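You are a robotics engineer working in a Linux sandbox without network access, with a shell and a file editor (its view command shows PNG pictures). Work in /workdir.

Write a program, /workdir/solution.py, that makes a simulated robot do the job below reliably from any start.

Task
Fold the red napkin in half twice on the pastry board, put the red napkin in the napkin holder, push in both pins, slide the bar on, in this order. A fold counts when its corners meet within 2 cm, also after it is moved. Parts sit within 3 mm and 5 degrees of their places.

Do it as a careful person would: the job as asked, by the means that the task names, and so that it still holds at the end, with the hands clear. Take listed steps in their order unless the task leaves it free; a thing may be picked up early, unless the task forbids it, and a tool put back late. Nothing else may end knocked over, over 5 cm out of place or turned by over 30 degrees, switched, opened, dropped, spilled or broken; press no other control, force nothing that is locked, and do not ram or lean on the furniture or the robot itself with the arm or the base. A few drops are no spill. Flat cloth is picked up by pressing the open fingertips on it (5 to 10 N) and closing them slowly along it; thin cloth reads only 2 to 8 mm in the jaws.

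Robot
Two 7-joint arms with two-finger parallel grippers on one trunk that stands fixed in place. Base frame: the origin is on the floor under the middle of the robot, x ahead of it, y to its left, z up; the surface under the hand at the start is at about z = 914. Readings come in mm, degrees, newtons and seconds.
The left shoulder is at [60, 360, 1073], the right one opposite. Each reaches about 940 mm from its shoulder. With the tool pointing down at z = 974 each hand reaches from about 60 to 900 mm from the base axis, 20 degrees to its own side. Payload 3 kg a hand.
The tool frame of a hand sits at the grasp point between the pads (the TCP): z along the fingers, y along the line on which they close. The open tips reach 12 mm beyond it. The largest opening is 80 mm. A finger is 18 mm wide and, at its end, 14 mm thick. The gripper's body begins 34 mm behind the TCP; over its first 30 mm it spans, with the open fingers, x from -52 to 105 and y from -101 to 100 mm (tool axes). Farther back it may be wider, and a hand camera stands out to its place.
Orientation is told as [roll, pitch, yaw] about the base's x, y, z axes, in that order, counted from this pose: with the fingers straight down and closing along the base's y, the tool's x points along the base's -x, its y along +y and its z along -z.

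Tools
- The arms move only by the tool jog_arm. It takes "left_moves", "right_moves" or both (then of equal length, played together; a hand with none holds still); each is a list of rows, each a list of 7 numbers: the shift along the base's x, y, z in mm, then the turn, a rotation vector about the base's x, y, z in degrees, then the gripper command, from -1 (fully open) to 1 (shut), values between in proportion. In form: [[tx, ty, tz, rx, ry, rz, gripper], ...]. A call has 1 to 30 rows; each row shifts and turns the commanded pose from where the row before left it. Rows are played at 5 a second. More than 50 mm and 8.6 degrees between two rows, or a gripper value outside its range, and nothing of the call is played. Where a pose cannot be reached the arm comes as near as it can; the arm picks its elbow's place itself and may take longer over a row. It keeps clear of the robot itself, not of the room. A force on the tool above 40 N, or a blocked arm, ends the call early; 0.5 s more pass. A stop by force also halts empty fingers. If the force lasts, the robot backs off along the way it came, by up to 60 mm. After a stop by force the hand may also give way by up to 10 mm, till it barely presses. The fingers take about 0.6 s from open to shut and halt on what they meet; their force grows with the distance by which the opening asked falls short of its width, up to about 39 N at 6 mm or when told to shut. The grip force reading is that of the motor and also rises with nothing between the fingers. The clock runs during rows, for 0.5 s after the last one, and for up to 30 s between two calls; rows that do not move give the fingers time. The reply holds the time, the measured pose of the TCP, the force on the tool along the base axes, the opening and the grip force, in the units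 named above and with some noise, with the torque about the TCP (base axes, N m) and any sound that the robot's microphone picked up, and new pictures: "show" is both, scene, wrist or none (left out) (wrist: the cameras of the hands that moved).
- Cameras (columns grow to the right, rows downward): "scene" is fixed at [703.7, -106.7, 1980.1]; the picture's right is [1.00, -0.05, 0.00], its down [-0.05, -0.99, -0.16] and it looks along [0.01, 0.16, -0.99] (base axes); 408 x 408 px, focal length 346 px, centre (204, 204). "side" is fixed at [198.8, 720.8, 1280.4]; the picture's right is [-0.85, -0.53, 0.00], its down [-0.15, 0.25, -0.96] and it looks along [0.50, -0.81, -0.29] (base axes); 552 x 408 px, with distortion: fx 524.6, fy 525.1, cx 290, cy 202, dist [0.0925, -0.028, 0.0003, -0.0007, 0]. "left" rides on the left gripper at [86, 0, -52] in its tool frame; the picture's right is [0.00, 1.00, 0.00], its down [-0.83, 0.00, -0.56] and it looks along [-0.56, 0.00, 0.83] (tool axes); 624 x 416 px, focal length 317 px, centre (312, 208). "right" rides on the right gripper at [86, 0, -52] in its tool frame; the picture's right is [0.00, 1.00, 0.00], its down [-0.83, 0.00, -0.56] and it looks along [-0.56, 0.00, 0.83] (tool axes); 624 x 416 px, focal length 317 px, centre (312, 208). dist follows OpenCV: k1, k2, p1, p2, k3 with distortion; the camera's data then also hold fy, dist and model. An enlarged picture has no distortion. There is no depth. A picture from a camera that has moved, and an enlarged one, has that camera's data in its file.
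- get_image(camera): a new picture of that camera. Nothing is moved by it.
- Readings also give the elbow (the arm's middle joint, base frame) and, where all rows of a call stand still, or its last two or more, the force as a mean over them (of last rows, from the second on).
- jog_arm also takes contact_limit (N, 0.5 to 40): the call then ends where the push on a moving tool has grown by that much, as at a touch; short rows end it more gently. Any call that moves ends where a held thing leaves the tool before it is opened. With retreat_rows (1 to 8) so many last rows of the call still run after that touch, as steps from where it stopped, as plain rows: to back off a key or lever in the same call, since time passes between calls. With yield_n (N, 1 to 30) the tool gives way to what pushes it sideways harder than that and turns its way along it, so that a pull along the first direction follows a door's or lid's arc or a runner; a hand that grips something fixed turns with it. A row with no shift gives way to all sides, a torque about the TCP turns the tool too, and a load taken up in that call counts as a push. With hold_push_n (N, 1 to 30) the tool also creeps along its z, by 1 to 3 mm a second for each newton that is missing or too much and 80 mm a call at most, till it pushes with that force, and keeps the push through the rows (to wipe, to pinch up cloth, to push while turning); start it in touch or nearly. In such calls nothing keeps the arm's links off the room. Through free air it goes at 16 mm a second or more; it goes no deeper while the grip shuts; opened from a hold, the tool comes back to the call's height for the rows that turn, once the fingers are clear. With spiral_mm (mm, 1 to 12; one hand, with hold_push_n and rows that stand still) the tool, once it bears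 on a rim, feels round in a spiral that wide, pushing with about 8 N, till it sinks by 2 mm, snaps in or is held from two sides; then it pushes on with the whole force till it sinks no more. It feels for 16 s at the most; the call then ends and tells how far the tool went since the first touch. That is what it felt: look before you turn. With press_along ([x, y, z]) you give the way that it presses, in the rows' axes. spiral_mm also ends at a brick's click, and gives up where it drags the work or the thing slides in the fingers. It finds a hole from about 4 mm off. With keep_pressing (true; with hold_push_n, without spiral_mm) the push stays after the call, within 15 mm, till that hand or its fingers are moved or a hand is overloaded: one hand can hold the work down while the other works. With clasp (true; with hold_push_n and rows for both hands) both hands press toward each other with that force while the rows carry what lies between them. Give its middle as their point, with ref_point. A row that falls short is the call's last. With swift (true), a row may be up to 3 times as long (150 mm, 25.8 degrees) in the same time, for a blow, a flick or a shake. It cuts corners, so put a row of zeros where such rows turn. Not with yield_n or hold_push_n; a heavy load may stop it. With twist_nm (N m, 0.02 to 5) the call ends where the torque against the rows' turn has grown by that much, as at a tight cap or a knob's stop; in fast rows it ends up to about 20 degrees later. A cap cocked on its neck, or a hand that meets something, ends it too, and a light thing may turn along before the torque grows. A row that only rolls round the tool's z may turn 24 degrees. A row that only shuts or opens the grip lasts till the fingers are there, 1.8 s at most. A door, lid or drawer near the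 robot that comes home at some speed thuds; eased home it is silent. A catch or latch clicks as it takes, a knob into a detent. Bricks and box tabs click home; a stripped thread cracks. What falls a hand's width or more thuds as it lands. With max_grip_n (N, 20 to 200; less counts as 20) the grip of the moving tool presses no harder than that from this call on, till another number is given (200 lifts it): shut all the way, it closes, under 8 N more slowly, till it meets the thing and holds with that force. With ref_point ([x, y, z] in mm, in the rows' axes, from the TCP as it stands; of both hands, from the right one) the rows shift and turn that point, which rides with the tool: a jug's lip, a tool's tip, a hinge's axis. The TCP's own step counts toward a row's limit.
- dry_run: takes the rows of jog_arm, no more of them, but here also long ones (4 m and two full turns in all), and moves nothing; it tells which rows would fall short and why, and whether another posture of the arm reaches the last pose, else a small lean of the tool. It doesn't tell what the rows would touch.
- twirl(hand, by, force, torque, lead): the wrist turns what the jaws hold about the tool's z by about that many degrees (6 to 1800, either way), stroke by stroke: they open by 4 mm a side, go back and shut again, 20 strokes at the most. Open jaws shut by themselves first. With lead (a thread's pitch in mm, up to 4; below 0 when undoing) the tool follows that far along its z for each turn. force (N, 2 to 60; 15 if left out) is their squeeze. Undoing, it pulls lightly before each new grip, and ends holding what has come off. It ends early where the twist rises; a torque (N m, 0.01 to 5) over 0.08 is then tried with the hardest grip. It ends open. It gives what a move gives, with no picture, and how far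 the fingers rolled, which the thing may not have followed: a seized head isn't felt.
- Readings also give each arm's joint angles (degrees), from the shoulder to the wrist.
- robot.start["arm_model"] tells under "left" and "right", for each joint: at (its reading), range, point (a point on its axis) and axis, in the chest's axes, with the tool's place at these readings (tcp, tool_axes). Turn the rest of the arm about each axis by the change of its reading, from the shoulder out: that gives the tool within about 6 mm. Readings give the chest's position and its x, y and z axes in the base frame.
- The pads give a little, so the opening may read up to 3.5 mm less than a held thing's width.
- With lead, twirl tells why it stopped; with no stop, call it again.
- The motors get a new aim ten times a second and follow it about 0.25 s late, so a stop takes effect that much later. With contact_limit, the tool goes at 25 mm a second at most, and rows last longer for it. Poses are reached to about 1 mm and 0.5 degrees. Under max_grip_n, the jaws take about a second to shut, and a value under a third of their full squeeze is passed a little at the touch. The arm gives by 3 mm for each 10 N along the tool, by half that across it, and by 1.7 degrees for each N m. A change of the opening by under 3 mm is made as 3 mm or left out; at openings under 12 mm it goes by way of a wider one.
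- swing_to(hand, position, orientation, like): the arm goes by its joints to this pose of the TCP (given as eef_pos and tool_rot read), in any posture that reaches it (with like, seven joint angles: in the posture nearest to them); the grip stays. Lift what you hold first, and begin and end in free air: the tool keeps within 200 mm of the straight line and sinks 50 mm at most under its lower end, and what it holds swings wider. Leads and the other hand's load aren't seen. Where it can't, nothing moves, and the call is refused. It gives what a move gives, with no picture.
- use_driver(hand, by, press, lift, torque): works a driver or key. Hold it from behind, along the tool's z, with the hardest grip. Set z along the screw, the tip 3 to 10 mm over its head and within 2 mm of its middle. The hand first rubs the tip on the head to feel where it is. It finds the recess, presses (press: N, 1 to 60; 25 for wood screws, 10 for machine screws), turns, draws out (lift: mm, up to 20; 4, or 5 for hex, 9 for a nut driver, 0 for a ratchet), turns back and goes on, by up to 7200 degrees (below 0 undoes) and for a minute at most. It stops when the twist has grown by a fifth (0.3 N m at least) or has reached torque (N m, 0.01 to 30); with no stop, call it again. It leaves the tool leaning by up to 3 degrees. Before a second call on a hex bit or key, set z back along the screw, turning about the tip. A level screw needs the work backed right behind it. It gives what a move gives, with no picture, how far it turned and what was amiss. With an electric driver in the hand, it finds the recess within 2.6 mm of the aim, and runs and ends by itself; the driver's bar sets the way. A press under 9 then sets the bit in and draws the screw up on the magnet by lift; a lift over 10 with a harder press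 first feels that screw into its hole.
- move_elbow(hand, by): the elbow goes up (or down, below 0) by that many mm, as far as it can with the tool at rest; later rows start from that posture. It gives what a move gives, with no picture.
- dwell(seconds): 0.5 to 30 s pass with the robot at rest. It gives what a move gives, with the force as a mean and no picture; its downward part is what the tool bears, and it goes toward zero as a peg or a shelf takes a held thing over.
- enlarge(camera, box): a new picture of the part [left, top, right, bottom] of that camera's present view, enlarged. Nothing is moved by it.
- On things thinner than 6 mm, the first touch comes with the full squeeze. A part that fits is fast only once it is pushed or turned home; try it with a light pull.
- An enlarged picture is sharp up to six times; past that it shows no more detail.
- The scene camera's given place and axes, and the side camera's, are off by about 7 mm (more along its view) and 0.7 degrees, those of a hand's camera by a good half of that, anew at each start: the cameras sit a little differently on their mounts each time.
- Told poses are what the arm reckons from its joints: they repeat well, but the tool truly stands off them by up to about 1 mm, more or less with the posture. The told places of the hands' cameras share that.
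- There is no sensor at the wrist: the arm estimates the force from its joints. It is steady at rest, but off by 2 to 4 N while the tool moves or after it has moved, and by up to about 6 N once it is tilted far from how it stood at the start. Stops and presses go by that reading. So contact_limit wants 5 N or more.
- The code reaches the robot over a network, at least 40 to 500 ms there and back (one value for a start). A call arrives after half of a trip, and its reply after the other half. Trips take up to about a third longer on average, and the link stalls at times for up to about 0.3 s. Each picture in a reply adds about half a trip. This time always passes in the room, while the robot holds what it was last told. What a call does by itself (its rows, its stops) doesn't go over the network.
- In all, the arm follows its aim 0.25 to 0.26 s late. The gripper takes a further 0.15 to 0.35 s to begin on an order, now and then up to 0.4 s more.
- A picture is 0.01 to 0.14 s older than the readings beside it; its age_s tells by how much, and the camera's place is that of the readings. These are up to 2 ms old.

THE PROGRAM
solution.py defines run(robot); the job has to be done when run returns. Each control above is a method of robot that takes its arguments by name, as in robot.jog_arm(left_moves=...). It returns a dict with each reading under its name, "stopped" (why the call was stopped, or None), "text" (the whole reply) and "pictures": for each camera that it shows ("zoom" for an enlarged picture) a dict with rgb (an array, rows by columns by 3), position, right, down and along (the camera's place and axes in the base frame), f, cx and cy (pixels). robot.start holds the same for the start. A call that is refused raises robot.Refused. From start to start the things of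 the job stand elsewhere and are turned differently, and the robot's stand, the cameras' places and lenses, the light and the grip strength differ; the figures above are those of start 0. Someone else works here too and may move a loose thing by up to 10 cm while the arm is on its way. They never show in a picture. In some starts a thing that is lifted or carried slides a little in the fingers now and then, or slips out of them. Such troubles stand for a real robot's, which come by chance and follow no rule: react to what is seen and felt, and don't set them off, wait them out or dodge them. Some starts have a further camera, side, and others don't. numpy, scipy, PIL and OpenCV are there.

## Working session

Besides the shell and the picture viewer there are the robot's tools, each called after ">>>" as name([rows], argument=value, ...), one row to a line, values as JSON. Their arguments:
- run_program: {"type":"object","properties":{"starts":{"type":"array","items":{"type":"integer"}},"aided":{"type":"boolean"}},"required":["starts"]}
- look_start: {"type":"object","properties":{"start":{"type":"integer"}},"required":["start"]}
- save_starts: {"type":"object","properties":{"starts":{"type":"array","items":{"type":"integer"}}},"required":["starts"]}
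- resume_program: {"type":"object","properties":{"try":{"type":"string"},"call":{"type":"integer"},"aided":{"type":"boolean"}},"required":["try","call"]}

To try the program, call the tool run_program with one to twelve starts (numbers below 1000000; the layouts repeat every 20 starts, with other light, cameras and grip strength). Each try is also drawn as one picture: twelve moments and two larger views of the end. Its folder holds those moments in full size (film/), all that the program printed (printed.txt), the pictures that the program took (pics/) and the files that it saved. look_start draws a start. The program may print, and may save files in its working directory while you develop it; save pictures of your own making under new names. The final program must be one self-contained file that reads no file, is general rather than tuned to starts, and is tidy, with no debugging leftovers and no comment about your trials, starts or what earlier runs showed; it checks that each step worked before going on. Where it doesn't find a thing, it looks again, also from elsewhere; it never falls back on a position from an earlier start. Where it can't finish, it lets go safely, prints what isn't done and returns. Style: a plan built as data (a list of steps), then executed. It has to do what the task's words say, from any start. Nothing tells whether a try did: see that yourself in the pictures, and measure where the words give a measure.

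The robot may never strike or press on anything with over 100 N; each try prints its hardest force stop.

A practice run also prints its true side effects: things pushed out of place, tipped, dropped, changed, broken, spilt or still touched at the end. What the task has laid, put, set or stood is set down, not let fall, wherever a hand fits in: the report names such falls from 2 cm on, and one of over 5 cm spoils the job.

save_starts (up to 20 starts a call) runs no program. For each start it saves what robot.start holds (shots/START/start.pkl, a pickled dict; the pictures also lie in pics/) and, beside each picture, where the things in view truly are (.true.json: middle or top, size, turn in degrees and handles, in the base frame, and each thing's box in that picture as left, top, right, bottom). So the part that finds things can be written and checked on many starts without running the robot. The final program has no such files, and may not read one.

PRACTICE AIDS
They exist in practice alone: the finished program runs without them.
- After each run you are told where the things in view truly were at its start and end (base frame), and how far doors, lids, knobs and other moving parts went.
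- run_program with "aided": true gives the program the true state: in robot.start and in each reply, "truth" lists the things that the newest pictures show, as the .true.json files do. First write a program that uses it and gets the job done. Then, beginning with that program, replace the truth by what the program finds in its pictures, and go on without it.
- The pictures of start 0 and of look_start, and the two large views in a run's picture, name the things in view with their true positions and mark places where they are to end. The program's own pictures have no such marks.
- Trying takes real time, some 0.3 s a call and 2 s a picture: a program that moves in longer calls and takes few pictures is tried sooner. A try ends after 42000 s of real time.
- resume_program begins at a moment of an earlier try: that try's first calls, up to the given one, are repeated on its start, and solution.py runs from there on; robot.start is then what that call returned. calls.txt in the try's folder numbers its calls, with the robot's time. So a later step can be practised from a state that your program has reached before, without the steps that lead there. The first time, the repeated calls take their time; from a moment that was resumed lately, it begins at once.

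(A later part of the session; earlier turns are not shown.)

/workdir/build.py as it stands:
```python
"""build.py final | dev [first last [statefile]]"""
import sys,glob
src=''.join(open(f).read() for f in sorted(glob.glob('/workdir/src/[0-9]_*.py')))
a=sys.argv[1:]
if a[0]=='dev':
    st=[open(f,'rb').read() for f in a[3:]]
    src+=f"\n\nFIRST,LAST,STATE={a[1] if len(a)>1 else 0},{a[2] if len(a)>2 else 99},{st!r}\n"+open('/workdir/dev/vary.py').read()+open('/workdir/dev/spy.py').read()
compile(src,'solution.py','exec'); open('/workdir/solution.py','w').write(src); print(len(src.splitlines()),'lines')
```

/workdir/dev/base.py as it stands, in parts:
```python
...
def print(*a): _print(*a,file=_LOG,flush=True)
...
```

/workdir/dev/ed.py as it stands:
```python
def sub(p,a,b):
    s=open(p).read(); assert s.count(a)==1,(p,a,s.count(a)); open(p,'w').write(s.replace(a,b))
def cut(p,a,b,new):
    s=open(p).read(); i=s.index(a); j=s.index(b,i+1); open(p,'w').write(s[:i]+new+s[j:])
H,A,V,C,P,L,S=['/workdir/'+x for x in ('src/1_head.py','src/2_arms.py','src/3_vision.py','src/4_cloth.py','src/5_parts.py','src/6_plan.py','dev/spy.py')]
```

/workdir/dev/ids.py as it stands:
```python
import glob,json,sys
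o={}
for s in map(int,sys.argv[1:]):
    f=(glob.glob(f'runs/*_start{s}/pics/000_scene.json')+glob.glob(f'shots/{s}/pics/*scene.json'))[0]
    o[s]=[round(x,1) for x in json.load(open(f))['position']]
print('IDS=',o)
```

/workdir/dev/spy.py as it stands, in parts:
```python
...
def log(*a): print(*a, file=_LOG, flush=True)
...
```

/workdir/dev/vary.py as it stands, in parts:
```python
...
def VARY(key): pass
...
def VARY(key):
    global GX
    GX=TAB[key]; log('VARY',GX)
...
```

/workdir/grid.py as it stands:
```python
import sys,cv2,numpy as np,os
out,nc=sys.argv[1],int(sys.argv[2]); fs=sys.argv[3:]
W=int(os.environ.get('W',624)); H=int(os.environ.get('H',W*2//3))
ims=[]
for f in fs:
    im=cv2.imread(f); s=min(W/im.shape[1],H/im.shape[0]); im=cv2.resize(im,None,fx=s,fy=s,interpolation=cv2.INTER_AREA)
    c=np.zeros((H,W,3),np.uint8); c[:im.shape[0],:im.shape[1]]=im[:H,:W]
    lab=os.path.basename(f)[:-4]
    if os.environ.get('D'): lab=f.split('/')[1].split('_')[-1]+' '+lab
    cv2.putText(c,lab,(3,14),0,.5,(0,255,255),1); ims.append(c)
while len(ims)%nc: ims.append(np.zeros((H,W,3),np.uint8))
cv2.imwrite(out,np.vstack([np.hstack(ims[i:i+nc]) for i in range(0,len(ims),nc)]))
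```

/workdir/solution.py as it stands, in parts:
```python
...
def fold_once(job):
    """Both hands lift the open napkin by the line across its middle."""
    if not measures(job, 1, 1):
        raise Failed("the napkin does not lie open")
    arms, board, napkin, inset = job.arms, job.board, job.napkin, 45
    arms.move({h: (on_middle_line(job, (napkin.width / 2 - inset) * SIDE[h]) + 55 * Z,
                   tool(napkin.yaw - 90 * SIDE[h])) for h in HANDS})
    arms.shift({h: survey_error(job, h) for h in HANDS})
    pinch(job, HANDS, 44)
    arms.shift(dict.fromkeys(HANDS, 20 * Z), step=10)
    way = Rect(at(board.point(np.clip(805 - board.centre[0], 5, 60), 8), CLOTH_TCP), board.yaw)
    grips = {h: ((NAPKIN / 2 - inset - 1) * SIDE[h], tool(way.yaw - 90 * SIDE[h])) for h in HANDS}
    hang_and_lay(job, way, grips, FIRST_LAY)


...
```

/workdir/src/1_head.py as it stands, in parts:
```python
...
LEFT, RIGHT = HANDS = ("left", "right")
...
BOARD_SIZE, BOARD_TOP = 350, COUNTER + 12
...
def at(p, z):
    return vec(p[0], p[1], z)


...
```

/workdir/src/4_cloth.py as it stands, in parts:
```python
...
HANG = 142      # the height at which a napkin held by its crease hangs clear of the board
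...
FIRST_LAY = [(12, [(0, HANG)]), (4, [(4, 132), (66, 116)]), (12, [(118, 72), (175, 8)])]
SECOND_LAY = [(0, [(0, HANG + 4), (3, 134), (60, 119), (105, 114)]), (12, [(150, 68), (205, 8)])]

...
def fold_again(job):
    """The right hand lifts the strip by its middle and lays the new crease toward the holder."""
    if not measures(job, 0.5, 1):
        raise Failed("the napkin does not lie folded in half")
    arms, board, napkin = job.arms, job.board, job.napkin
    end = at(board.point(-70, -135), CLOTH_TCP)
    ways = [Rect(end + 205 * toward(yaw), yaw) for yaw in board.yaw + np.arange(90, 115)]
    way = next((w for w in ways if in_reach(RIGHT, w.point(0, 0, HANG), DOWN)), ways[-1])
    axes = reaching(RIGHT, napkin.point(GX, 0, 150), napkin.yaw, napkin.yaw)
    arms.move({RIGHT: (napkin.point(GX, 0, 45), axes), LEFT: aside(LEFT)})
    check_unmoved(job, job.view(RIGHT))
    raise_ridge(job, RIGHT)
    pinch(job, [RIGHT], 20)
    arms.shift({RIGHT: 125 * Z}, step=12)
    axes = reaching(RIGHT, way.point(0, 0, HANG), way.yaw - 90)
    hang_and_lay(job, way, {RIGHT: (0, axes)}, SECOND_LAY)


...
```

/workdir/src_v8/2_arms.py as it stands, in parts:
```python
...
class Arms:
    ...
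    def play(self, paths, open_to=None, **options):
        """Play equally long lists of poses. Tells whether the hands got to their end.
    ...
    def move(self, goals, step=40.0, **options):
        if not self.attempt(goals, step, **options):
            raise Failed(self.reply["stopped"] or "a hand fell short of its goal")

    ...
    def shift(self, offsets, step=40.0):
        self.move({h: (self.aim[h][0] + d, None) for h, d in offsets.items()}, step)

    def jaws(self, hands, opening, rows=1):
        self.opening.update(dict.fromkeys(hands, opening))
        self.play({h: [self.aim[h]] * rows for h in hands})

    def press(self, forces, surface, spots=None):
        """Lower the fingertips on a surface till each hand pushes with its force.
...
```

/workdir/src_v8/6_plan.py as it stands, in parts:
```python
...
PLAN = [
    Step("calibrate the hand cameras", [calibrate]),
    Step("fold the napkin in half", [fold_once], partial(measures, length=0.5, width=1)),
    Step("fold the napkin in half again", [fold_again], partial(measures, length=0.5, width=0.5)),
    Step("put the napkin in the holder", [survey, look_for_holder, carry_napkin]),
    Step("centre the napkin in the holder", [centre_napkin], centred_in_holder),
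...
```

```bash
cd /workdir && sed -i 's/pinch(job, HANDS, 44)/pinch(job, HANDS, 40)/' src/4_cloth.py && sed -n '/^def gather/,/^def hang_and_lay/p;/^def fold_again/,/^def slide_napkin/p' src_v7/4_cloth.py; grep -n "SECOND_LAY =" src_v7/4_cloth.py; cat dev/res.py; python3 dev/res.py 'runs/057*' | cut -c1-220;  python3 dev/res.py 'runs/063*' | cut -c1-220
```

```text
def gather(job, hand):
    """Draw all layers under the open fingertips up into a ridge, then grip that by its sides."""
    arms = job.arms
    touch = arms.press({hand: 9}, BOARD_TOP + 1)[hand]
    arms.play({hand: [arms.aim[hand]] * 12}, open_to=38)
    arms.move({hand: (at(arms.aim[hand][0], touch + 5), None)}, step=6)
    arms.jaws([hand], 0)


def hang_and_lay(job, way, grips, legs):
def fold_again(job):
    """The right hand lifts the strip by its middle and lays the new crease toward the holder."""
    if not measures(job, 0.5, 1):
        raise Failed("the napkin does not lie folded in half")
    arms, board, napkin = job.arms, job.board, job.napkin
    end = at(board.point(-70, -135), CLOTH_TCP)
    ways = [Rect(end + 205 * toward(yaw), yaw) for yaw in board.yaw + np.arange(90, 115)]
    way = next((w for w in ways if in_reach(RIGHT, w.point(0, 0, HANG), DOWN)), ways[-1])
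    axes = reaching(RIGHT, napkin.point(10, 0, 135), napkin.yaw, napkin.yaw)
    arms.move({RIGHT: (napkin.point(10, 0, 45), axes), LEFT: aside(LEFT)})
    check_unmoved(job)
    gather(job, RIGHT)
    arms.shift({RIGHT: 110 * Z}, step=12)
    axes = reaching(RIGHT, way.point(0, 0, HANG), way.yaw - 90)
    hang_and_lay(job, way, {RIGHT: (0, axes)}, SECOND_LAY)


def slide_napkin(job, hand, centre, by, surface, end_yaw):
57:SECOND_LAY = [(0, [(0, HANG), (3, 131), (60, 118), (105, 114)]), (12, [(150, 68), (205, 8)])]
import re,glob,sys
for d in sorted(glob.glob(sys.argv[1])):
    o=[]
    for l in open(d+'/log.txt'):
        w=l.split()
        if l.startswith('VARY'): o.append(' '.join(w[1:]))
        elif l.startswith('FAIL'): o.append('FAIL '+l.split('(')[1][1:22])
        elif l.startswith('RES') and (len(sys.argv)<3 or w[1] in sys.argv[2:]):
            n=''.join(x[0] for x in w[1].split('_'))
            o.append(f"{n} {w[3]} {w[5]}" if w[2]=='03' else f"{n} [{w[3]}] {w[4]} {w[5]} {w[7]}")
    print(d[5:].replace('_start','/'),' | '.join(o))
057/105 0 | fo -4,1,0 -4,3,0 | fa [26] -9,18,0 -16,20,0 -8,20,1 | cn [21] -8,12,2 -15,14,1 -7,13,3 | sf [20] -7,11,2 -15,13,1 -6,12,3
057/106 10 | fo -4,1,0 -4,1,0 | fa [15] -7,8,2 -13,7,1 -8,11,2 | cn [12] -4,7,2 -10,7,1 -4,9,3 | sf [12] -4,7,2 -10,7,1 -4,7,3
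057/21 0 | fo -3,1,0 -4,3,0 | fa [12] -4,6,2 -11,5,1 -6,9,2 | cn [9] -2,6,2 -7,5,1 -2,7,3 | sf [9] -2,6,2 -7,5,1 -2,7,3
057/26 10 | fo -3,0,0 -4,2,0 | fa [14] -7,7,2 -12,6,1 -9,10,2 | cn [12] -5,7,2 -10,6,1 -6,9,3 | sf [12] -5,7,2 -10,6,1 -6,7,3
057/27 0 | fo -35,17,0 1,18,0 | fa -128,94,-2 -130,-68,-1 | FAIL the napkin does not l | fa -128,94,-2 -130,-68,-1 | FAIL the napkin does not l | fa -128,94,-2 -130,-68,-1
057/33 0 | fo -3,1,0 -5,2,0 | fa [12] -4,8,2 -10,6,1 -5,10,3 | cn [10] -3,6,2 -9,5,1 -4,7,3 | sf [9] -3,5,2 -8,4,1 -3,5,3
057/35 0 | fo -3,2,0 -4,2,0 | fa [15] -6,9,2 -12,9,1 -7,12,2 | cn [12] -4,7,2 -10,7,1 -4,8,3 | sf [11] -3,7,2 -9,7,1 -3,7,3
057/42 10 | fo -3,1,0 -5,1,0 | fa [16] -9,11,2 -14,8,1 -10,12,3 | cn [12] -5,8,2 -10,7,1 -5,9,3 | sf [12] -5,8,2 -10,7,1 -5,8,3
057/48 10 | fo -3,1,0 -4,3,0 | fa [13] -4,6,2 -12,4,1 -5,8,2 | cn [11] -2,4,2 -10,4,1 -3,6,3 | sf [10] -1,5,2 -9,4,1 -2,6,3
057/50 10 | fo -2,1,0 -3,3,0 | fa [13] -6,8,2 -10,7,1 -7,10,3 | cn [9] -4,6,2 -8,4,1 -4,7,3 | sf [9] -4,6,2 -8,4,1 -5,7,3
057/54 10 | fo -4,1,-1 -4,2,0 | fa [19] -8,10,2 -17,8,1 -11,13,2 | cn [18] -6,12,2 -14,12,1 -6,14,3 | sf [19] -6,12,2 -14,13,1 -7,14,3
057/67 0 | fo -3,1,0 -4,3,0 | fa [13] -6,7,2 -10,6,1 -7,10,3 | cn [9] -4,6,2 -7,5,1 -4,8,3 | sf [9] -3,6,2 -7,5,1 -4,7,3
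063/105 -12 | fo -3,0,0 -4,2,0 | fa [31] -18,15,0 -28,13,0 -8,12,2 | cn [26] -12,14,0 -21,15,0 -5,11,3
063/107 -5 | fo -3,1,0 -4,2,0 | fa [14] -8,9,2 -11,7,1 -8,11,3 | cn [10] -5,7,2 -9,5,1 -5,8,3
063/112 -12 | fo -31,0,0 -3,2,0 | fa [25] -7,17,2 -18,17,0 -7,17,4 | cn [21] -2,14,3 -13,16,0 -1,13,4
063/122 -24 | fo -5,1,0 -4,2,0 | fa [11] 2,10,1 -6,6,0 3,10,2 | cn [9] 3,7,2 -5,6,0 4,5,2
063/26 -24 | fo -3,1,0 -5,2,0 | fa [23] -17,10,2 -22,5,1 -20,11,4 | cn [22] -13,12,2 -20,10,1 -14,12,4
063/27 -12 | fo -3,2,0 -4,3,0 | fa [30] -13,18,0 -24,18,0 -13,18,2 | cn [25] -9,14,1 -20,15,0 -8,13,3
063/42 -24 | fo -4,1,0 -4,2,0 | fa [70] -31,63,3 -39,7,0 -20,63,0 | cn [41] -9,13,8 -33,-19,1 -6,11,9
063/46 -5 | fo -31,0,-3 -6,0,0 | fa [11] -7,8,1 -9,5,0 -5,8,3 | cn [9] -6,7,1 -8,5,0 -3,6,2
063/54 -12 | fo -3,1,-1 -4,2,0 | fa [43] -30,19,0 -40,17,-1 -31,21,1 | cn [39] -20,23,1 -30,25,0 -20,24,2
063/6 -12 | fo -4,1,0 -2,3,0 | fa [44] -26,28,0 -35,27,0 -22,28,1 | cn [36] -15,23,0 -27,24,0 -12,20,2
063/67 -5 | fo -3,1,0 -4,3,0 | fa [16] -7,12,2 -12,10,1 -6,13,3 | cn [14] -5,8,2 -11,8,1 -4,9,3
063/7 -24 | fo -3,1,0 -5,2,0 | fa [7] 3,6,0 3,1,0 3,3,2 | cn [13] -7,11,2 -7,8,0 -7,9,3
```

```bash
cd /workdir && for r in 040 041 042 043 044 045 046 047 048 049 051 052; do python3 dev/res.py "runs/$r*" fold_again carry_napkin 2>/dev/null | grep "fa \[" | cut -c1-130; done | tail -75
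```

```text
041/33 fa [14] -4,11,2 -10,10,0 -1,9,2 | cn [12] -3,7,2 -9,8,0 -1,5,2
041/37 fa [6] -1,3,2 -5,3,1 -1,4,3 | cn [5] 0,3,2 -4,2,1 -1,3,3 | FAIL stopped in row 3  | FAIL stopped in row 3  | FAIL stopped i
041/40 fa [8] -3,3,2 -7,3,1 -4,4,3 | cn [7] -3,3,2 -6,3,1 -3,4,3
041/42 fa [38] -26,19,1 -30,24,0 -24,22,2 | cn [37] -22,23,2 -26,26,0 -15,10,2
041/46 fa [8] -3,5,2 -7,4,1 -3,5,3 | cn [8] -3,4,2 -7,4,1 -3,5,3 | FAIL stopped in row 3  | FAIL stopped in row 3 
041/48 fa [8] -3,6,2 -7,4,1 -1,5,2 | cn [13] -10,8,2 -6,5,1 -13,1,3
041/52 fa [8] -5,4,2 -8,2,1 -2,4,3 | cn [6] -4,4,2 -6,2,1 -2,4,3
041/56 fa [9] -5,5,2 -8,4,1 -3,4,3 | cn [7] -3,5,2 -6,4,1 -2,4,3
041/60 fa [10] -6,4,2 -9,3,1 -5,5,3 | cn [8] -3,4,2 -7,4,1 -3,5,3
041/62 fa [10] -7,6,2 -9,5,1 -6,7,3 | cn [7] -3,5,2 -5,4,1 -3,6,3
041/67 fa [12] -8,9,2 -9,6,1 -4,6,2 | cn [10] -6,8,2 -7,4,1 -3,5,3
041/71 fa [7] -5,5,2 -6,3,1 -1,2,2 | cn [7] -5,4,2 -5,3,1 -1,2,2 | FAIL stopped in row 5  | FAIL the pin is not where  | FAIL the 
043/42 fa [30] -15,14,2 -30,0,0 -9,12,2
044/42 fa [10] -4,8,2 -7,4,1 -3,9,3
045/42 fa [6] -2,4,2 -5,1,1 -2,5,3
052/105 fa [32] -8,29,0 -15,28,0 -5,13,3 | FAIL the napkin does not l | fa [32] -8,29,0 -15,28,0 -5,13,3 | FAIL the napkin does no
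052/106 fa [36] -5,8,2 -6,4,1 -35,-7,3 | FAIL stopped in row 1  | cn [37] -5,7,2 -6,3,1 -37,-5,3 | cn [38] -5,6,2 -5,4,1 -38,-1,3
052/107 fa [8] -2,5,2 -7,4,1 -1,5,3 | cn [8] -1,4,2 -7,3,1 -1,4,3
052/108 fa [8] 1,5,2 -5,1,1 2,3,3 | cn [7] 1,4,2 -4,1,1 2,3,3
052/111 fa [5] -1,5,2 -4,3,1 -1,4,3 | cn [5] 0,4,2 -4,2,1 0,3,3
052/112 fa [10] -5,4,2 -9,3,1 -4,6,3 | cn [8] -3,4,2 -7,3,1 -2,5,3
052/113 fa [8] -3,5,2 -7,4,1 -3,5,3 | cn [5] -2,4,2 -5,2,1 -2,4,3
052/116 fa [6] -2,4,2 -5,2,1 -1,5,3 | cn [5] 0,4,2 -4,2,1 0,4,3
052/117 fa [7] 0,5,2 -6,4,1 0,5,3 | cn [6] 0,4,2 -5,4,1 0,4,3
052/122 fa [8] -4,4,2 -7,2,1 -4,6,3 | cn [8] -4,5,2 -6,2,1 -4,6,3
052/125 fa [11] -2,11,2 -6,5,1 -2,8,3 | cn [8] -4,7,2 -6,3,1 -4,6,3
052/145 fa [6] -2,4,2 -5,2,1 -2,5,3 | cn [6] -2,4,2 -5,2,1 -2,5,3
```

```bash
cd /workdir && cat > dev/g5.py <<'E'
import re,glob,sys
for d in sorted(sum([glob.glob(a) for a in sys.argv[1:]],[])):
    try: t=open(d+'/log.txt').read()
    except: continue
    if 'ACT fold_again' not in t or 'RES fold_again' not in t: continue
    s=t[t.index('ACT fold_again'):t.index('RES fold_again')+80]
    L=[l for l in s.splitlines() if l.startswith('  #')]
    g=[re.findall(r' g([\d.]+)',l)[-1] for l in L]
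    F=[re.findall(r'F[-\d.]+,([-\d.]+,[-\d.]+)',l)[-1] for l in L]
    k=next((i for i,x in enumerate(g) if float(x)<70),None)
    if k is None: continue
    v=re.findall(r'^VARY (.*)',t,re.M)
    print(d[5:].replace('_start','/'),*v,' '.join(g[k:-2]),'F',F[k], '|',s[s.index('RES fold_again')+21:].splitlines()[0])
E
python3 dev/g5.py 'runs/04*' 'runs/05[1-6]*' | cut -c1-150
```

```text
Traceback (most recent call last):
  File "/workdir/dev/g5.py", line 8, in <module>
    g=[re.findall(r' g([\d.]+)',l)[-1] for l in L]
       ~~~~~~~~~~~~~~~~~~~~~~~~~~~^^^^
IndexError: list index out of range
```

```bash
cd /workdir && sed -i "s/if l.startswith('  #')\]/if l.startswith('  #') and re.search(r' g[0-9]',l)]/" dev/g5.py && python3 dev/g5.py 'runs/04*' 'runs/05[1-6]*' | cut -c1-150; ls runs/052_start105/s_* runs/053*/[sz]* runs/043*/[sz]_*
```

```text
041/33 28.4 28.1 2.6 2.6 2.6 3.0 F -0.6,11.7 |  14 -4,11,2 -10,10,0 0,0,0 -1,9,2
041/37 27.1 27.0 3.1 3.1 3.1 3.1 F -0.8,8.2 |  6 -1,3,2 -5,3,1 0,0,0 -1,4,3
041/40 26.5 26.1 2.7 2.7 2.7 2.7 F 1.9,10.1 |  8 -3,3,2 -7,3,1 0,0,0 -4,4,3
041/42 27.7 27.1 11.6 11.6 11.6 11.6 F 0,7.1 |  38 -26,19,1 -30,24,0 0,0,0 -24,22,2
041/46 26.8 26.2 3.2 3.2 3.2 3.2 F -0.9,9 |  8 -3,5,2 -7,4,1 0,0,0 -3,5,3
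041/48 28.0 27.3 2.4 2.4 2.4 3.1 F -1.7,9.6 |  8 -3,6,2 -7,4,1 0,0,0 -1,5,2
041/52 27.8 27.3 2.6 2.6 2.6 2.6 F -0.3,10.3 |  8 -5,4,2 -8,2,1 0,0,0 -2,4,3
041/56 26.9 26.5 2.7 2.7 2.7 2.7 F -1.2,8.4 |  9 -5,5,2 -8,4,1 0,0,0 -3,4,3
041/60 27.3 26.9 2.8 2.8 2.8 2.8 F 0.5,9.2 |  10 -6,4,2 -9,3,1 0,0,0 -5,5,3
041/62 27.1 26.8 2.9 2.9 2.9 2.9 F -0.6,8.1 |  10 -7,6,2 -9,5,1 0,0,0 -6,7,3
041/67 27.5 27.1 2.4 2.4 2.4 2.4 F -0.8,7.7 |  12 -8,9,2 -9,6,1 0,0,0 -4,6,2
041/71 28.3 27.9 2.5 2.5 2.5 2.7 F -1.4,6.6 |  7 -5,5,2 -6,3,1 0,0,0 -1,2,2
043/42 39.6 39.3 2.6 2.6 2.6 3.3 F -0.1,8.3 |  30 -15,14,2 -30,0,0 0,0,0 -9,12,2
044/42 36.0 35.6 3.0 3.0 3.0 3.0 3.0 3.0 F -0.5,8.7 |  10 -4,8,2 -7,4,1 0,0,0 -3,9,3
045/42 39.3 38.9 3.0 3.0 3.0 3.0 3.0 3.0 F 0,11.8 |  6 -2,4,2 -5,1,1 0,0,0 -2,5,3
052/105 38.0 37.6 2.3 2.3 2.3 2.3 F -1.3,9.5 |  32 -8,29,0 -15,28,0 0,0,0 -5,13,3
052/106 36.6 36.4 2.8 2.8 2.8 3.2 F 1.5,8.6 |  36 -5,8,2 -6,4,1 0,0,0 -35,-7,3
052/107 38.1 37.5 2.7 2.7 2.7 2.7 F -1.2,8.3 |  8 -2,5,2 -7,4,1 0,0,0 -1,5,3
052/108 37.7 37.4 2.7 2.7 2.5 2.7 F -0.6,8.3 |  8 1,5,2 -5,1,1 0,0,0 2,3,3
052/111 37.5 37.2 2.8 2.8 2.8 2.8 F 0.7,8.2 |  5 -1,5,2 -4,3,1 0,0,0 -1,4,3
052/112 37.7 37.4 3.3 3.3 3.3 3.3 F -1.3,9.5 |  10 -5,4,2 -9,3,1 0,0,0 -4,6,3
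052/113 37.1 36.7 3.1 3.1 3.1 3.1 F -0.9,7.6 |  8 -3,5,2 -7,4,1 0,0,0 -3,5,3
052/116 37.6 37.2 2.9 2.9 2.9 3.1 F -1.8,9.4 |  6 -2,4,2 -5,2,1 0,0,0 -1,5,3
052/117 38.0 37.6 2.6 2.6 2.6 3.0 F -1.3,10.3 |  7 0,5,2 -6,4,1 0,0,0 0,5,3
052/122 37.5 37.5 2.7 2.7 2.7 2.7 F -0.2,5.2 |  8 -4,4,2 -7,2,1 0,0,0 -4,6,3
052/125 37.6 38.0 2.6 2.6 2.6 3.0 F 0.3,7.9 |  11 -2,11,2 -6,5,1 0,0,0 -2,8,3
052/145 36.0 37.8 2.8 2.8 2.8 2.8 F 0.9,7.2 |  6 -2,4,2 -5,2,1 0,0,0 -2,5,3
054/105 65.7 51.7 37.2 36.8 2.5 2.5 F -0.1,8.8 |  68 2,67,-1 -3,-1,-1 0,0,0 3,55,1
055/105 55.0 54.9 19.8 19.8 3.2 3.1 3.1 3.1 3.1 3.2 F -0.1,8.2 |  8 0,5,2 -6,5,1 0,0,0 0,6,3
056/105 55.4 55.2 20.3 20.3 4.5 4.5 4.5 4.5 F -0.9,9 |  15 -4,9,2 -12,9,1 0,0,0 -6,12,2
runs/043_start42/s_fold_again.png
runs/043_start42/s_p012.png
runs/043_start42/s_p014.png
runs/043_start42/s_p016.png
runs/052_start105/s_carry_napkin.png
runs/052_start105/s_fold_again.png
runs/052_start105/s_fold_once.png
runs/052_start105/s_p022.png
runs/052_start105/s_p024.png
runs/052_start105/s_p026.png
runs/052_start105/s_p028.png
runs/052_start105/s_p045.png
runs/052_start105/s_p047.png
runs/052_start105/s_p049.png
runs/052_start105/s_p083.png
runs/052_start105/s_p085.png
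runs/052_start105/s_p087.png
runs/053_start105/solution.py
runs/053_start105/state_0.pkl
runs/053_start105/state_17.pkl
runs/053_start105/z008_pressed.png
runs/053_start105/z010_20.png
runs/053_start105/z012_14.png
runs/053_start105/z015_shut.png
runs/053_start105/z024_pressed.png
runs/053_start105/z026_20.png
runs/053_start105/z028_14.png
runs/053_start105/z031_shut.png
```

```bash
cd /workdir && sed -n '/^FIRST,LAST/,/^# ======== practice/p' runs/055_start105/solution.py | cut -c1-200 | tail -32; grep -v ">>\|view\|  T " runs/055_start105/log.txt | cut -c1-140 | tail -45; ls runs/054*/z* runs/055*/z*
```

```text
FIRST,LAST,STATE=0,99,[b'\x80\x04\x95\xab\x02\x00\x00\x00\x00\x00\x00}\x94(\x8c\x05mount\x94}\x94(\x8c\x04left\x94\x8c\x16numpy._core.multiarray\x94\x8c\x0c_reconstruct\x94\x93\x94\x8c\x05numpy\x94\x8
SHOTS=['fold_once','fold_again','carry_napkin','centre_napkin']
PROBE=[]
TRACE=['find_board','napkin_rect','find_holder','find_checks']
def VARY(key): pass
_held=check_held
def check_held(job,hands):
    p=np.mean([job.arms.pos(h) for h in hands],0); job.robot.shot(f'p{job.robot.n:03d}',job,at(p,(p[2]+930)/2),70*len(hands))
    O=np.array(job.robot.nap['own_corners']); log('HELD',job.robot.tag[0],[job.arms.gap(h) for h in hands],'03',_s(O[0]-O[3]),'12',_s(O[1]-O[2]),'32',_s(O[3]-O[2]),'z',_s(O[:,2]-926))
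    _held(job,hands)
TRACE+=['agreement','upright_pins','exact_socket','find_bar','bar_on_board','lying_pin']
def close(job,name,box=(192,260,432,416)):
    s=job.robot; s.n+=1; L=s.r.enlarge(camera='right',box=list(box)); s.note(L)
    im=L['pictures']['zoom']['rgb'][:,:,::-1].astype(float)
    cv2.imwrite(f'z{s.n:03d}_{name}.png',np.uint8(255*np.clip(im/np.percentile(im,99),0,1)**.6))
B=(132,176,492,416)
def gather(job, hand):
    arms = job.arms
    arms.press({hand: 9}, BOARD_TOP + 1)
    arms.play({hand: [arms.aim[hand]] * 7}, open_to=56); close(job,'56',B)
    arms.shift({hand: 20 * Z}, step=10)
    arms.opening[hand] = 20
    arms.press({hand: 8}, BOARD_TOP + 1); close(job,'pressed',B)
    arms.jaws([hand], 0, rows=2); close(job,'shut',B)
    arms.shift({hand:20*Z},step=12); close(job,'20',B)
    arms.shift({hand:-12*Z},step=12)
TEST=[Step('p',[fold_again],tries=1)]


# ======== practice harness
STEP p call 0
ACT fold_again
  #1 t=57.8/4 | l 700.2,130.2,1129.8 r0,0,-90 F0.9,-0.5,-0.4 g79.8 | r 700.7,-130,1130.2 r-0,0,90 F1.6,-1.4,0 g80.0  
    = find_board [729.3,23.1 yaw -2.9 350x350]
    = napkin_rect [676.4,33.5 yaw -2.8 147x296]
  #4 t=62.7/14 | l 599.8,330.1,1090.6 r0,0,-90 F1.9,-0.5,0.7 g79.8 | r 688.6,32.1,972.8 r0,0,-3 F0.3,-2.6,0.6 g80.0  
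    = agreement 0.9
  #6 t=64.5/8 | r 687.5,33.4,944.6 r0,0,-3 F0.2,-1.9,1.5 g80.0  
  #7 t=66.0/9 | r 687.8,33.5,939.6 r0,-0,-3 F-1.7,-2.3,10.3 g80.0  
  #8 t=68.5/26 | r 688.2,33.4,939.7 r0,-0,-3 F0.1,-0.1,8.2 g55.0  
  #10 t=70.5/16 | r 687.4,33.5,955.4 r0,-0,-3 F-0.8,-0.4,-0.6 g54.9  
  #11 t=72.3/12 | r 687.4,33.6,943.7 r0,-0,-3 F1.6,0.1,0.8 g19.8  
  #12 t=73.8/19 | r 687.6,33.7,939.6 r0,-0,-3 F0.3,-0.9,7.5 g19.8  
  #14 t=76.7/43 | r 688.3,33.7,939.4 r0,-0,-3 F-0.1,-1.1,6.8 g3.2  
  #16 t=78.5/24 | r 687.6,32.9,955.5 r-0,0,-3 F-0.4,-1.7,-2.1 g3.1  
  #18 t=80.3/18 | r 687.5,32.9,943.4 r-0,0,-3 F0.6,-1.2,0.8 g3.1  
  #19 t=83.2/41 | r 687.4,33.9,1053.9 r-0,0,-3 F1,-1,-0.5 g3.1  
HELD f [3.1] 03 -3,1,0 12 -3,20,0 32 -1,98,0 z 1,1,1,1
  #21 t=88.1/40 | r 657.9,-8.1,1052.6 r-0,0,-3 F0.8,-0.3,-0.7 g3.1  
HELD f [3.1] 03 0,-6,0 12 -10,10,0 32 -3,16,0 z 1,1,1,1
  #23 t=92.0/47 | r 653,-107.4,945.7 r12,-0,-3 F2.7,-0.3,1.1 g3.2  
HELD f [3.2] 03 1,-3,-1 12 -11,9,1 32 -6,12,3 z 3,2,1,4
  #25 t=94.3/21 | r 653.1,-107.5,946 r12,0,-3 F3.1,0.4,1.5 g50.1  
  #26 t=95.9/13 | r 652.5,-119.4,995.7 r12,0,-3 F1.4,-0.9,-2 g50.1  
RES fold_again spread 8 0,5,2 -6,5,1 0,0,0 0,6,3
END real 407
runs/054_start105/z009_pressed.png
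runs/054_start105/z011_66.png
runs/054_start105/z013_52.png
runs/054_start105/z015_38.png
runs/054_start105/z017_up.png
runs/054_start105/z019_shut.png
runs/054_start105/z021_20.png
runs/054_start105/z023_50.png
runs/054_start105/z025_110.png
runs/055_start105/z009_56.png
runs/055_start105/z013_pressed.png
runs/055_start105/z015_shut.png
runs/055_start105/z017_20.png
```

```bash
cd /workdir && D=1 W=380 python3 grid.py v/g.png 5 runs/054_start105/z0{11,13,15,17,19,21}*.png runs/055_start105/z*.png; diff <(sed -n '/^# -* the napkin/,/^def slide_napkin/p' runs/055_start105/solution.py) <(sed -n '/^# -* the napkin/,/^def slide_napkin/p' runs/056_start105/solution.py) | head -40;  sed -n '/^B=/,/^# ======== practice/p' runs/056_start105/solution.py
```

```text
7c7
< SECOND_LAY = [(0, [(0, HANG), (3, 131), (60, 118), (105, 114)]), (12, [(150, 68), (205, 8)])]
---
> SECOND_LAY = [(0, [(0, HANG + 6), (3, 140), (60, 128), (105, 123)]), (12, [(152, 74), (210, 8)])]
25c25,26
<         job.napkin = napkin_rect(napkin_outline(job.views, job.board), job.board.yaw)
---
>         job.outline = napkin_outline(job.views, job.board)
>         job.napkin = napkin_rect(job.outline, job.board.yaw)
50,51c51,52
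< def gather(job, hand):
<     """Draw all layers under the open fingertips up into a ridge, then grip that by its sides."""
---
> def pinch(job, hands, opening):
>     """Press the open fingertips on the cloth and shut them along it."""
53,56c54,64
<     touch = arms.press({hand: 9}, BOARD_TOP + 1)[hand]
<     arms.play({hand: [arms.aim[hand]] * 12}, open_to=38)
<     arms.move({hand: (at(arms.aim[hand][0], touch + 5), None)}, step=6)
<     arms.jaws([hand], 0)
---
>     arms.opening.update(dict.fromkeys(hands, opening))
>     arms.press(dict.fromkeys(hands, 7.5), BOARD_TOP + 1)
>     arms.jaws(hands, 0, rows=2)
> 
> 
> def raise_ridge(job, hand):
>     """Buckle two layers together from wide apart; a plain pinch would miss the lower one."""
>     arms = job.arms
>     arms.press({hand: 9}, BOARD_TOP + 1)
>     arms.play({hand: [arms.aim[hand]] * 7}, open_to=56)
>     arms.shift({hand: 20 * Z}, step=10)
73a82,92
> def on_middle_line(job, across):
>     """A point halfway along the open napkin, measured from the end that lies best on the board."""
>     napkin = job.napkin
>     end = max((-1, 1), key=lambda e: job.board.margin(napkin.point(e * NAPKIN / 2)))
>     along, beside = ((job.outline - napkin.point(0, across)) @ np.c_[end * napkin.u, napkin.w]).T
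>     edge = along[(np.abs(beside) < 30) & (np.abs(along - NAPKIN / 2) < 25)]
>     if not edge.size:
```

View /workdir/v/g.png

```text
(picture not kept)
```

```bash
cd /workdir && python3 - <<'E'
exec(open('dev/ed.py').read())
sub(C,"GX = 10\n","GX = 10\nLIFT = 110\n")
sub(C,"arms.shift({RIGHT: 125 * Z}, step=12)","arms.shift({RIGHT: LIFT * Z}, step=12)")
sub(C,"[(0, HANG + 4), (3, 134), (60, 119), (105, 114)]","[(0, HANG), (3, 131), (60, 118), (105, 114)]")
E
cp dev/vary1.py dev/vary.py; python3 dev/ids.py 105 54 42 6 27 112 26 46 7 67 107 122 >> dev/vary.py; cp dev/vary.py dev/vary12.py
cat > dev/two.py <<'E'
_rr,_pinch=raise_ridge,pinch
def gather(job, hand, to):
    arms = job.arms
    touch = arms.press({hand: 9}, BOARD_TOP + 1)[hand]
    arms.play({hand: [arms.aim[hand]] * int((80-to)/3.5)}, open_to=to)
    arms.move({hand: (at(arms.aim[hand][0], touch + 5), None)}, step=6)
    arms.jaws([hand], 0)
def VARY(key):
    global raise_ridge,pinch
    v=TAB[key]; log('VARY',v)
    if v!='A':
        raise_ridge=lambda job,hand: gather(job,hand,v)
        pinch=lambda job,hands,o: len(hands)==2 and _pinch(job,hands,o)
E
cat dev/two.py >> dev/vary.py; cat >> dev/vary.py <<'E'
TAB={**dict.fromkeys([105,54,42,6,27,112],'A'),**dict.fromkeys([26,46,7,67,107,122],50)}
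TEST=[p._replace(tries=1) for p in PLAN[:4]]
E
python3 build.py dev
```

```text
1475 lines
```

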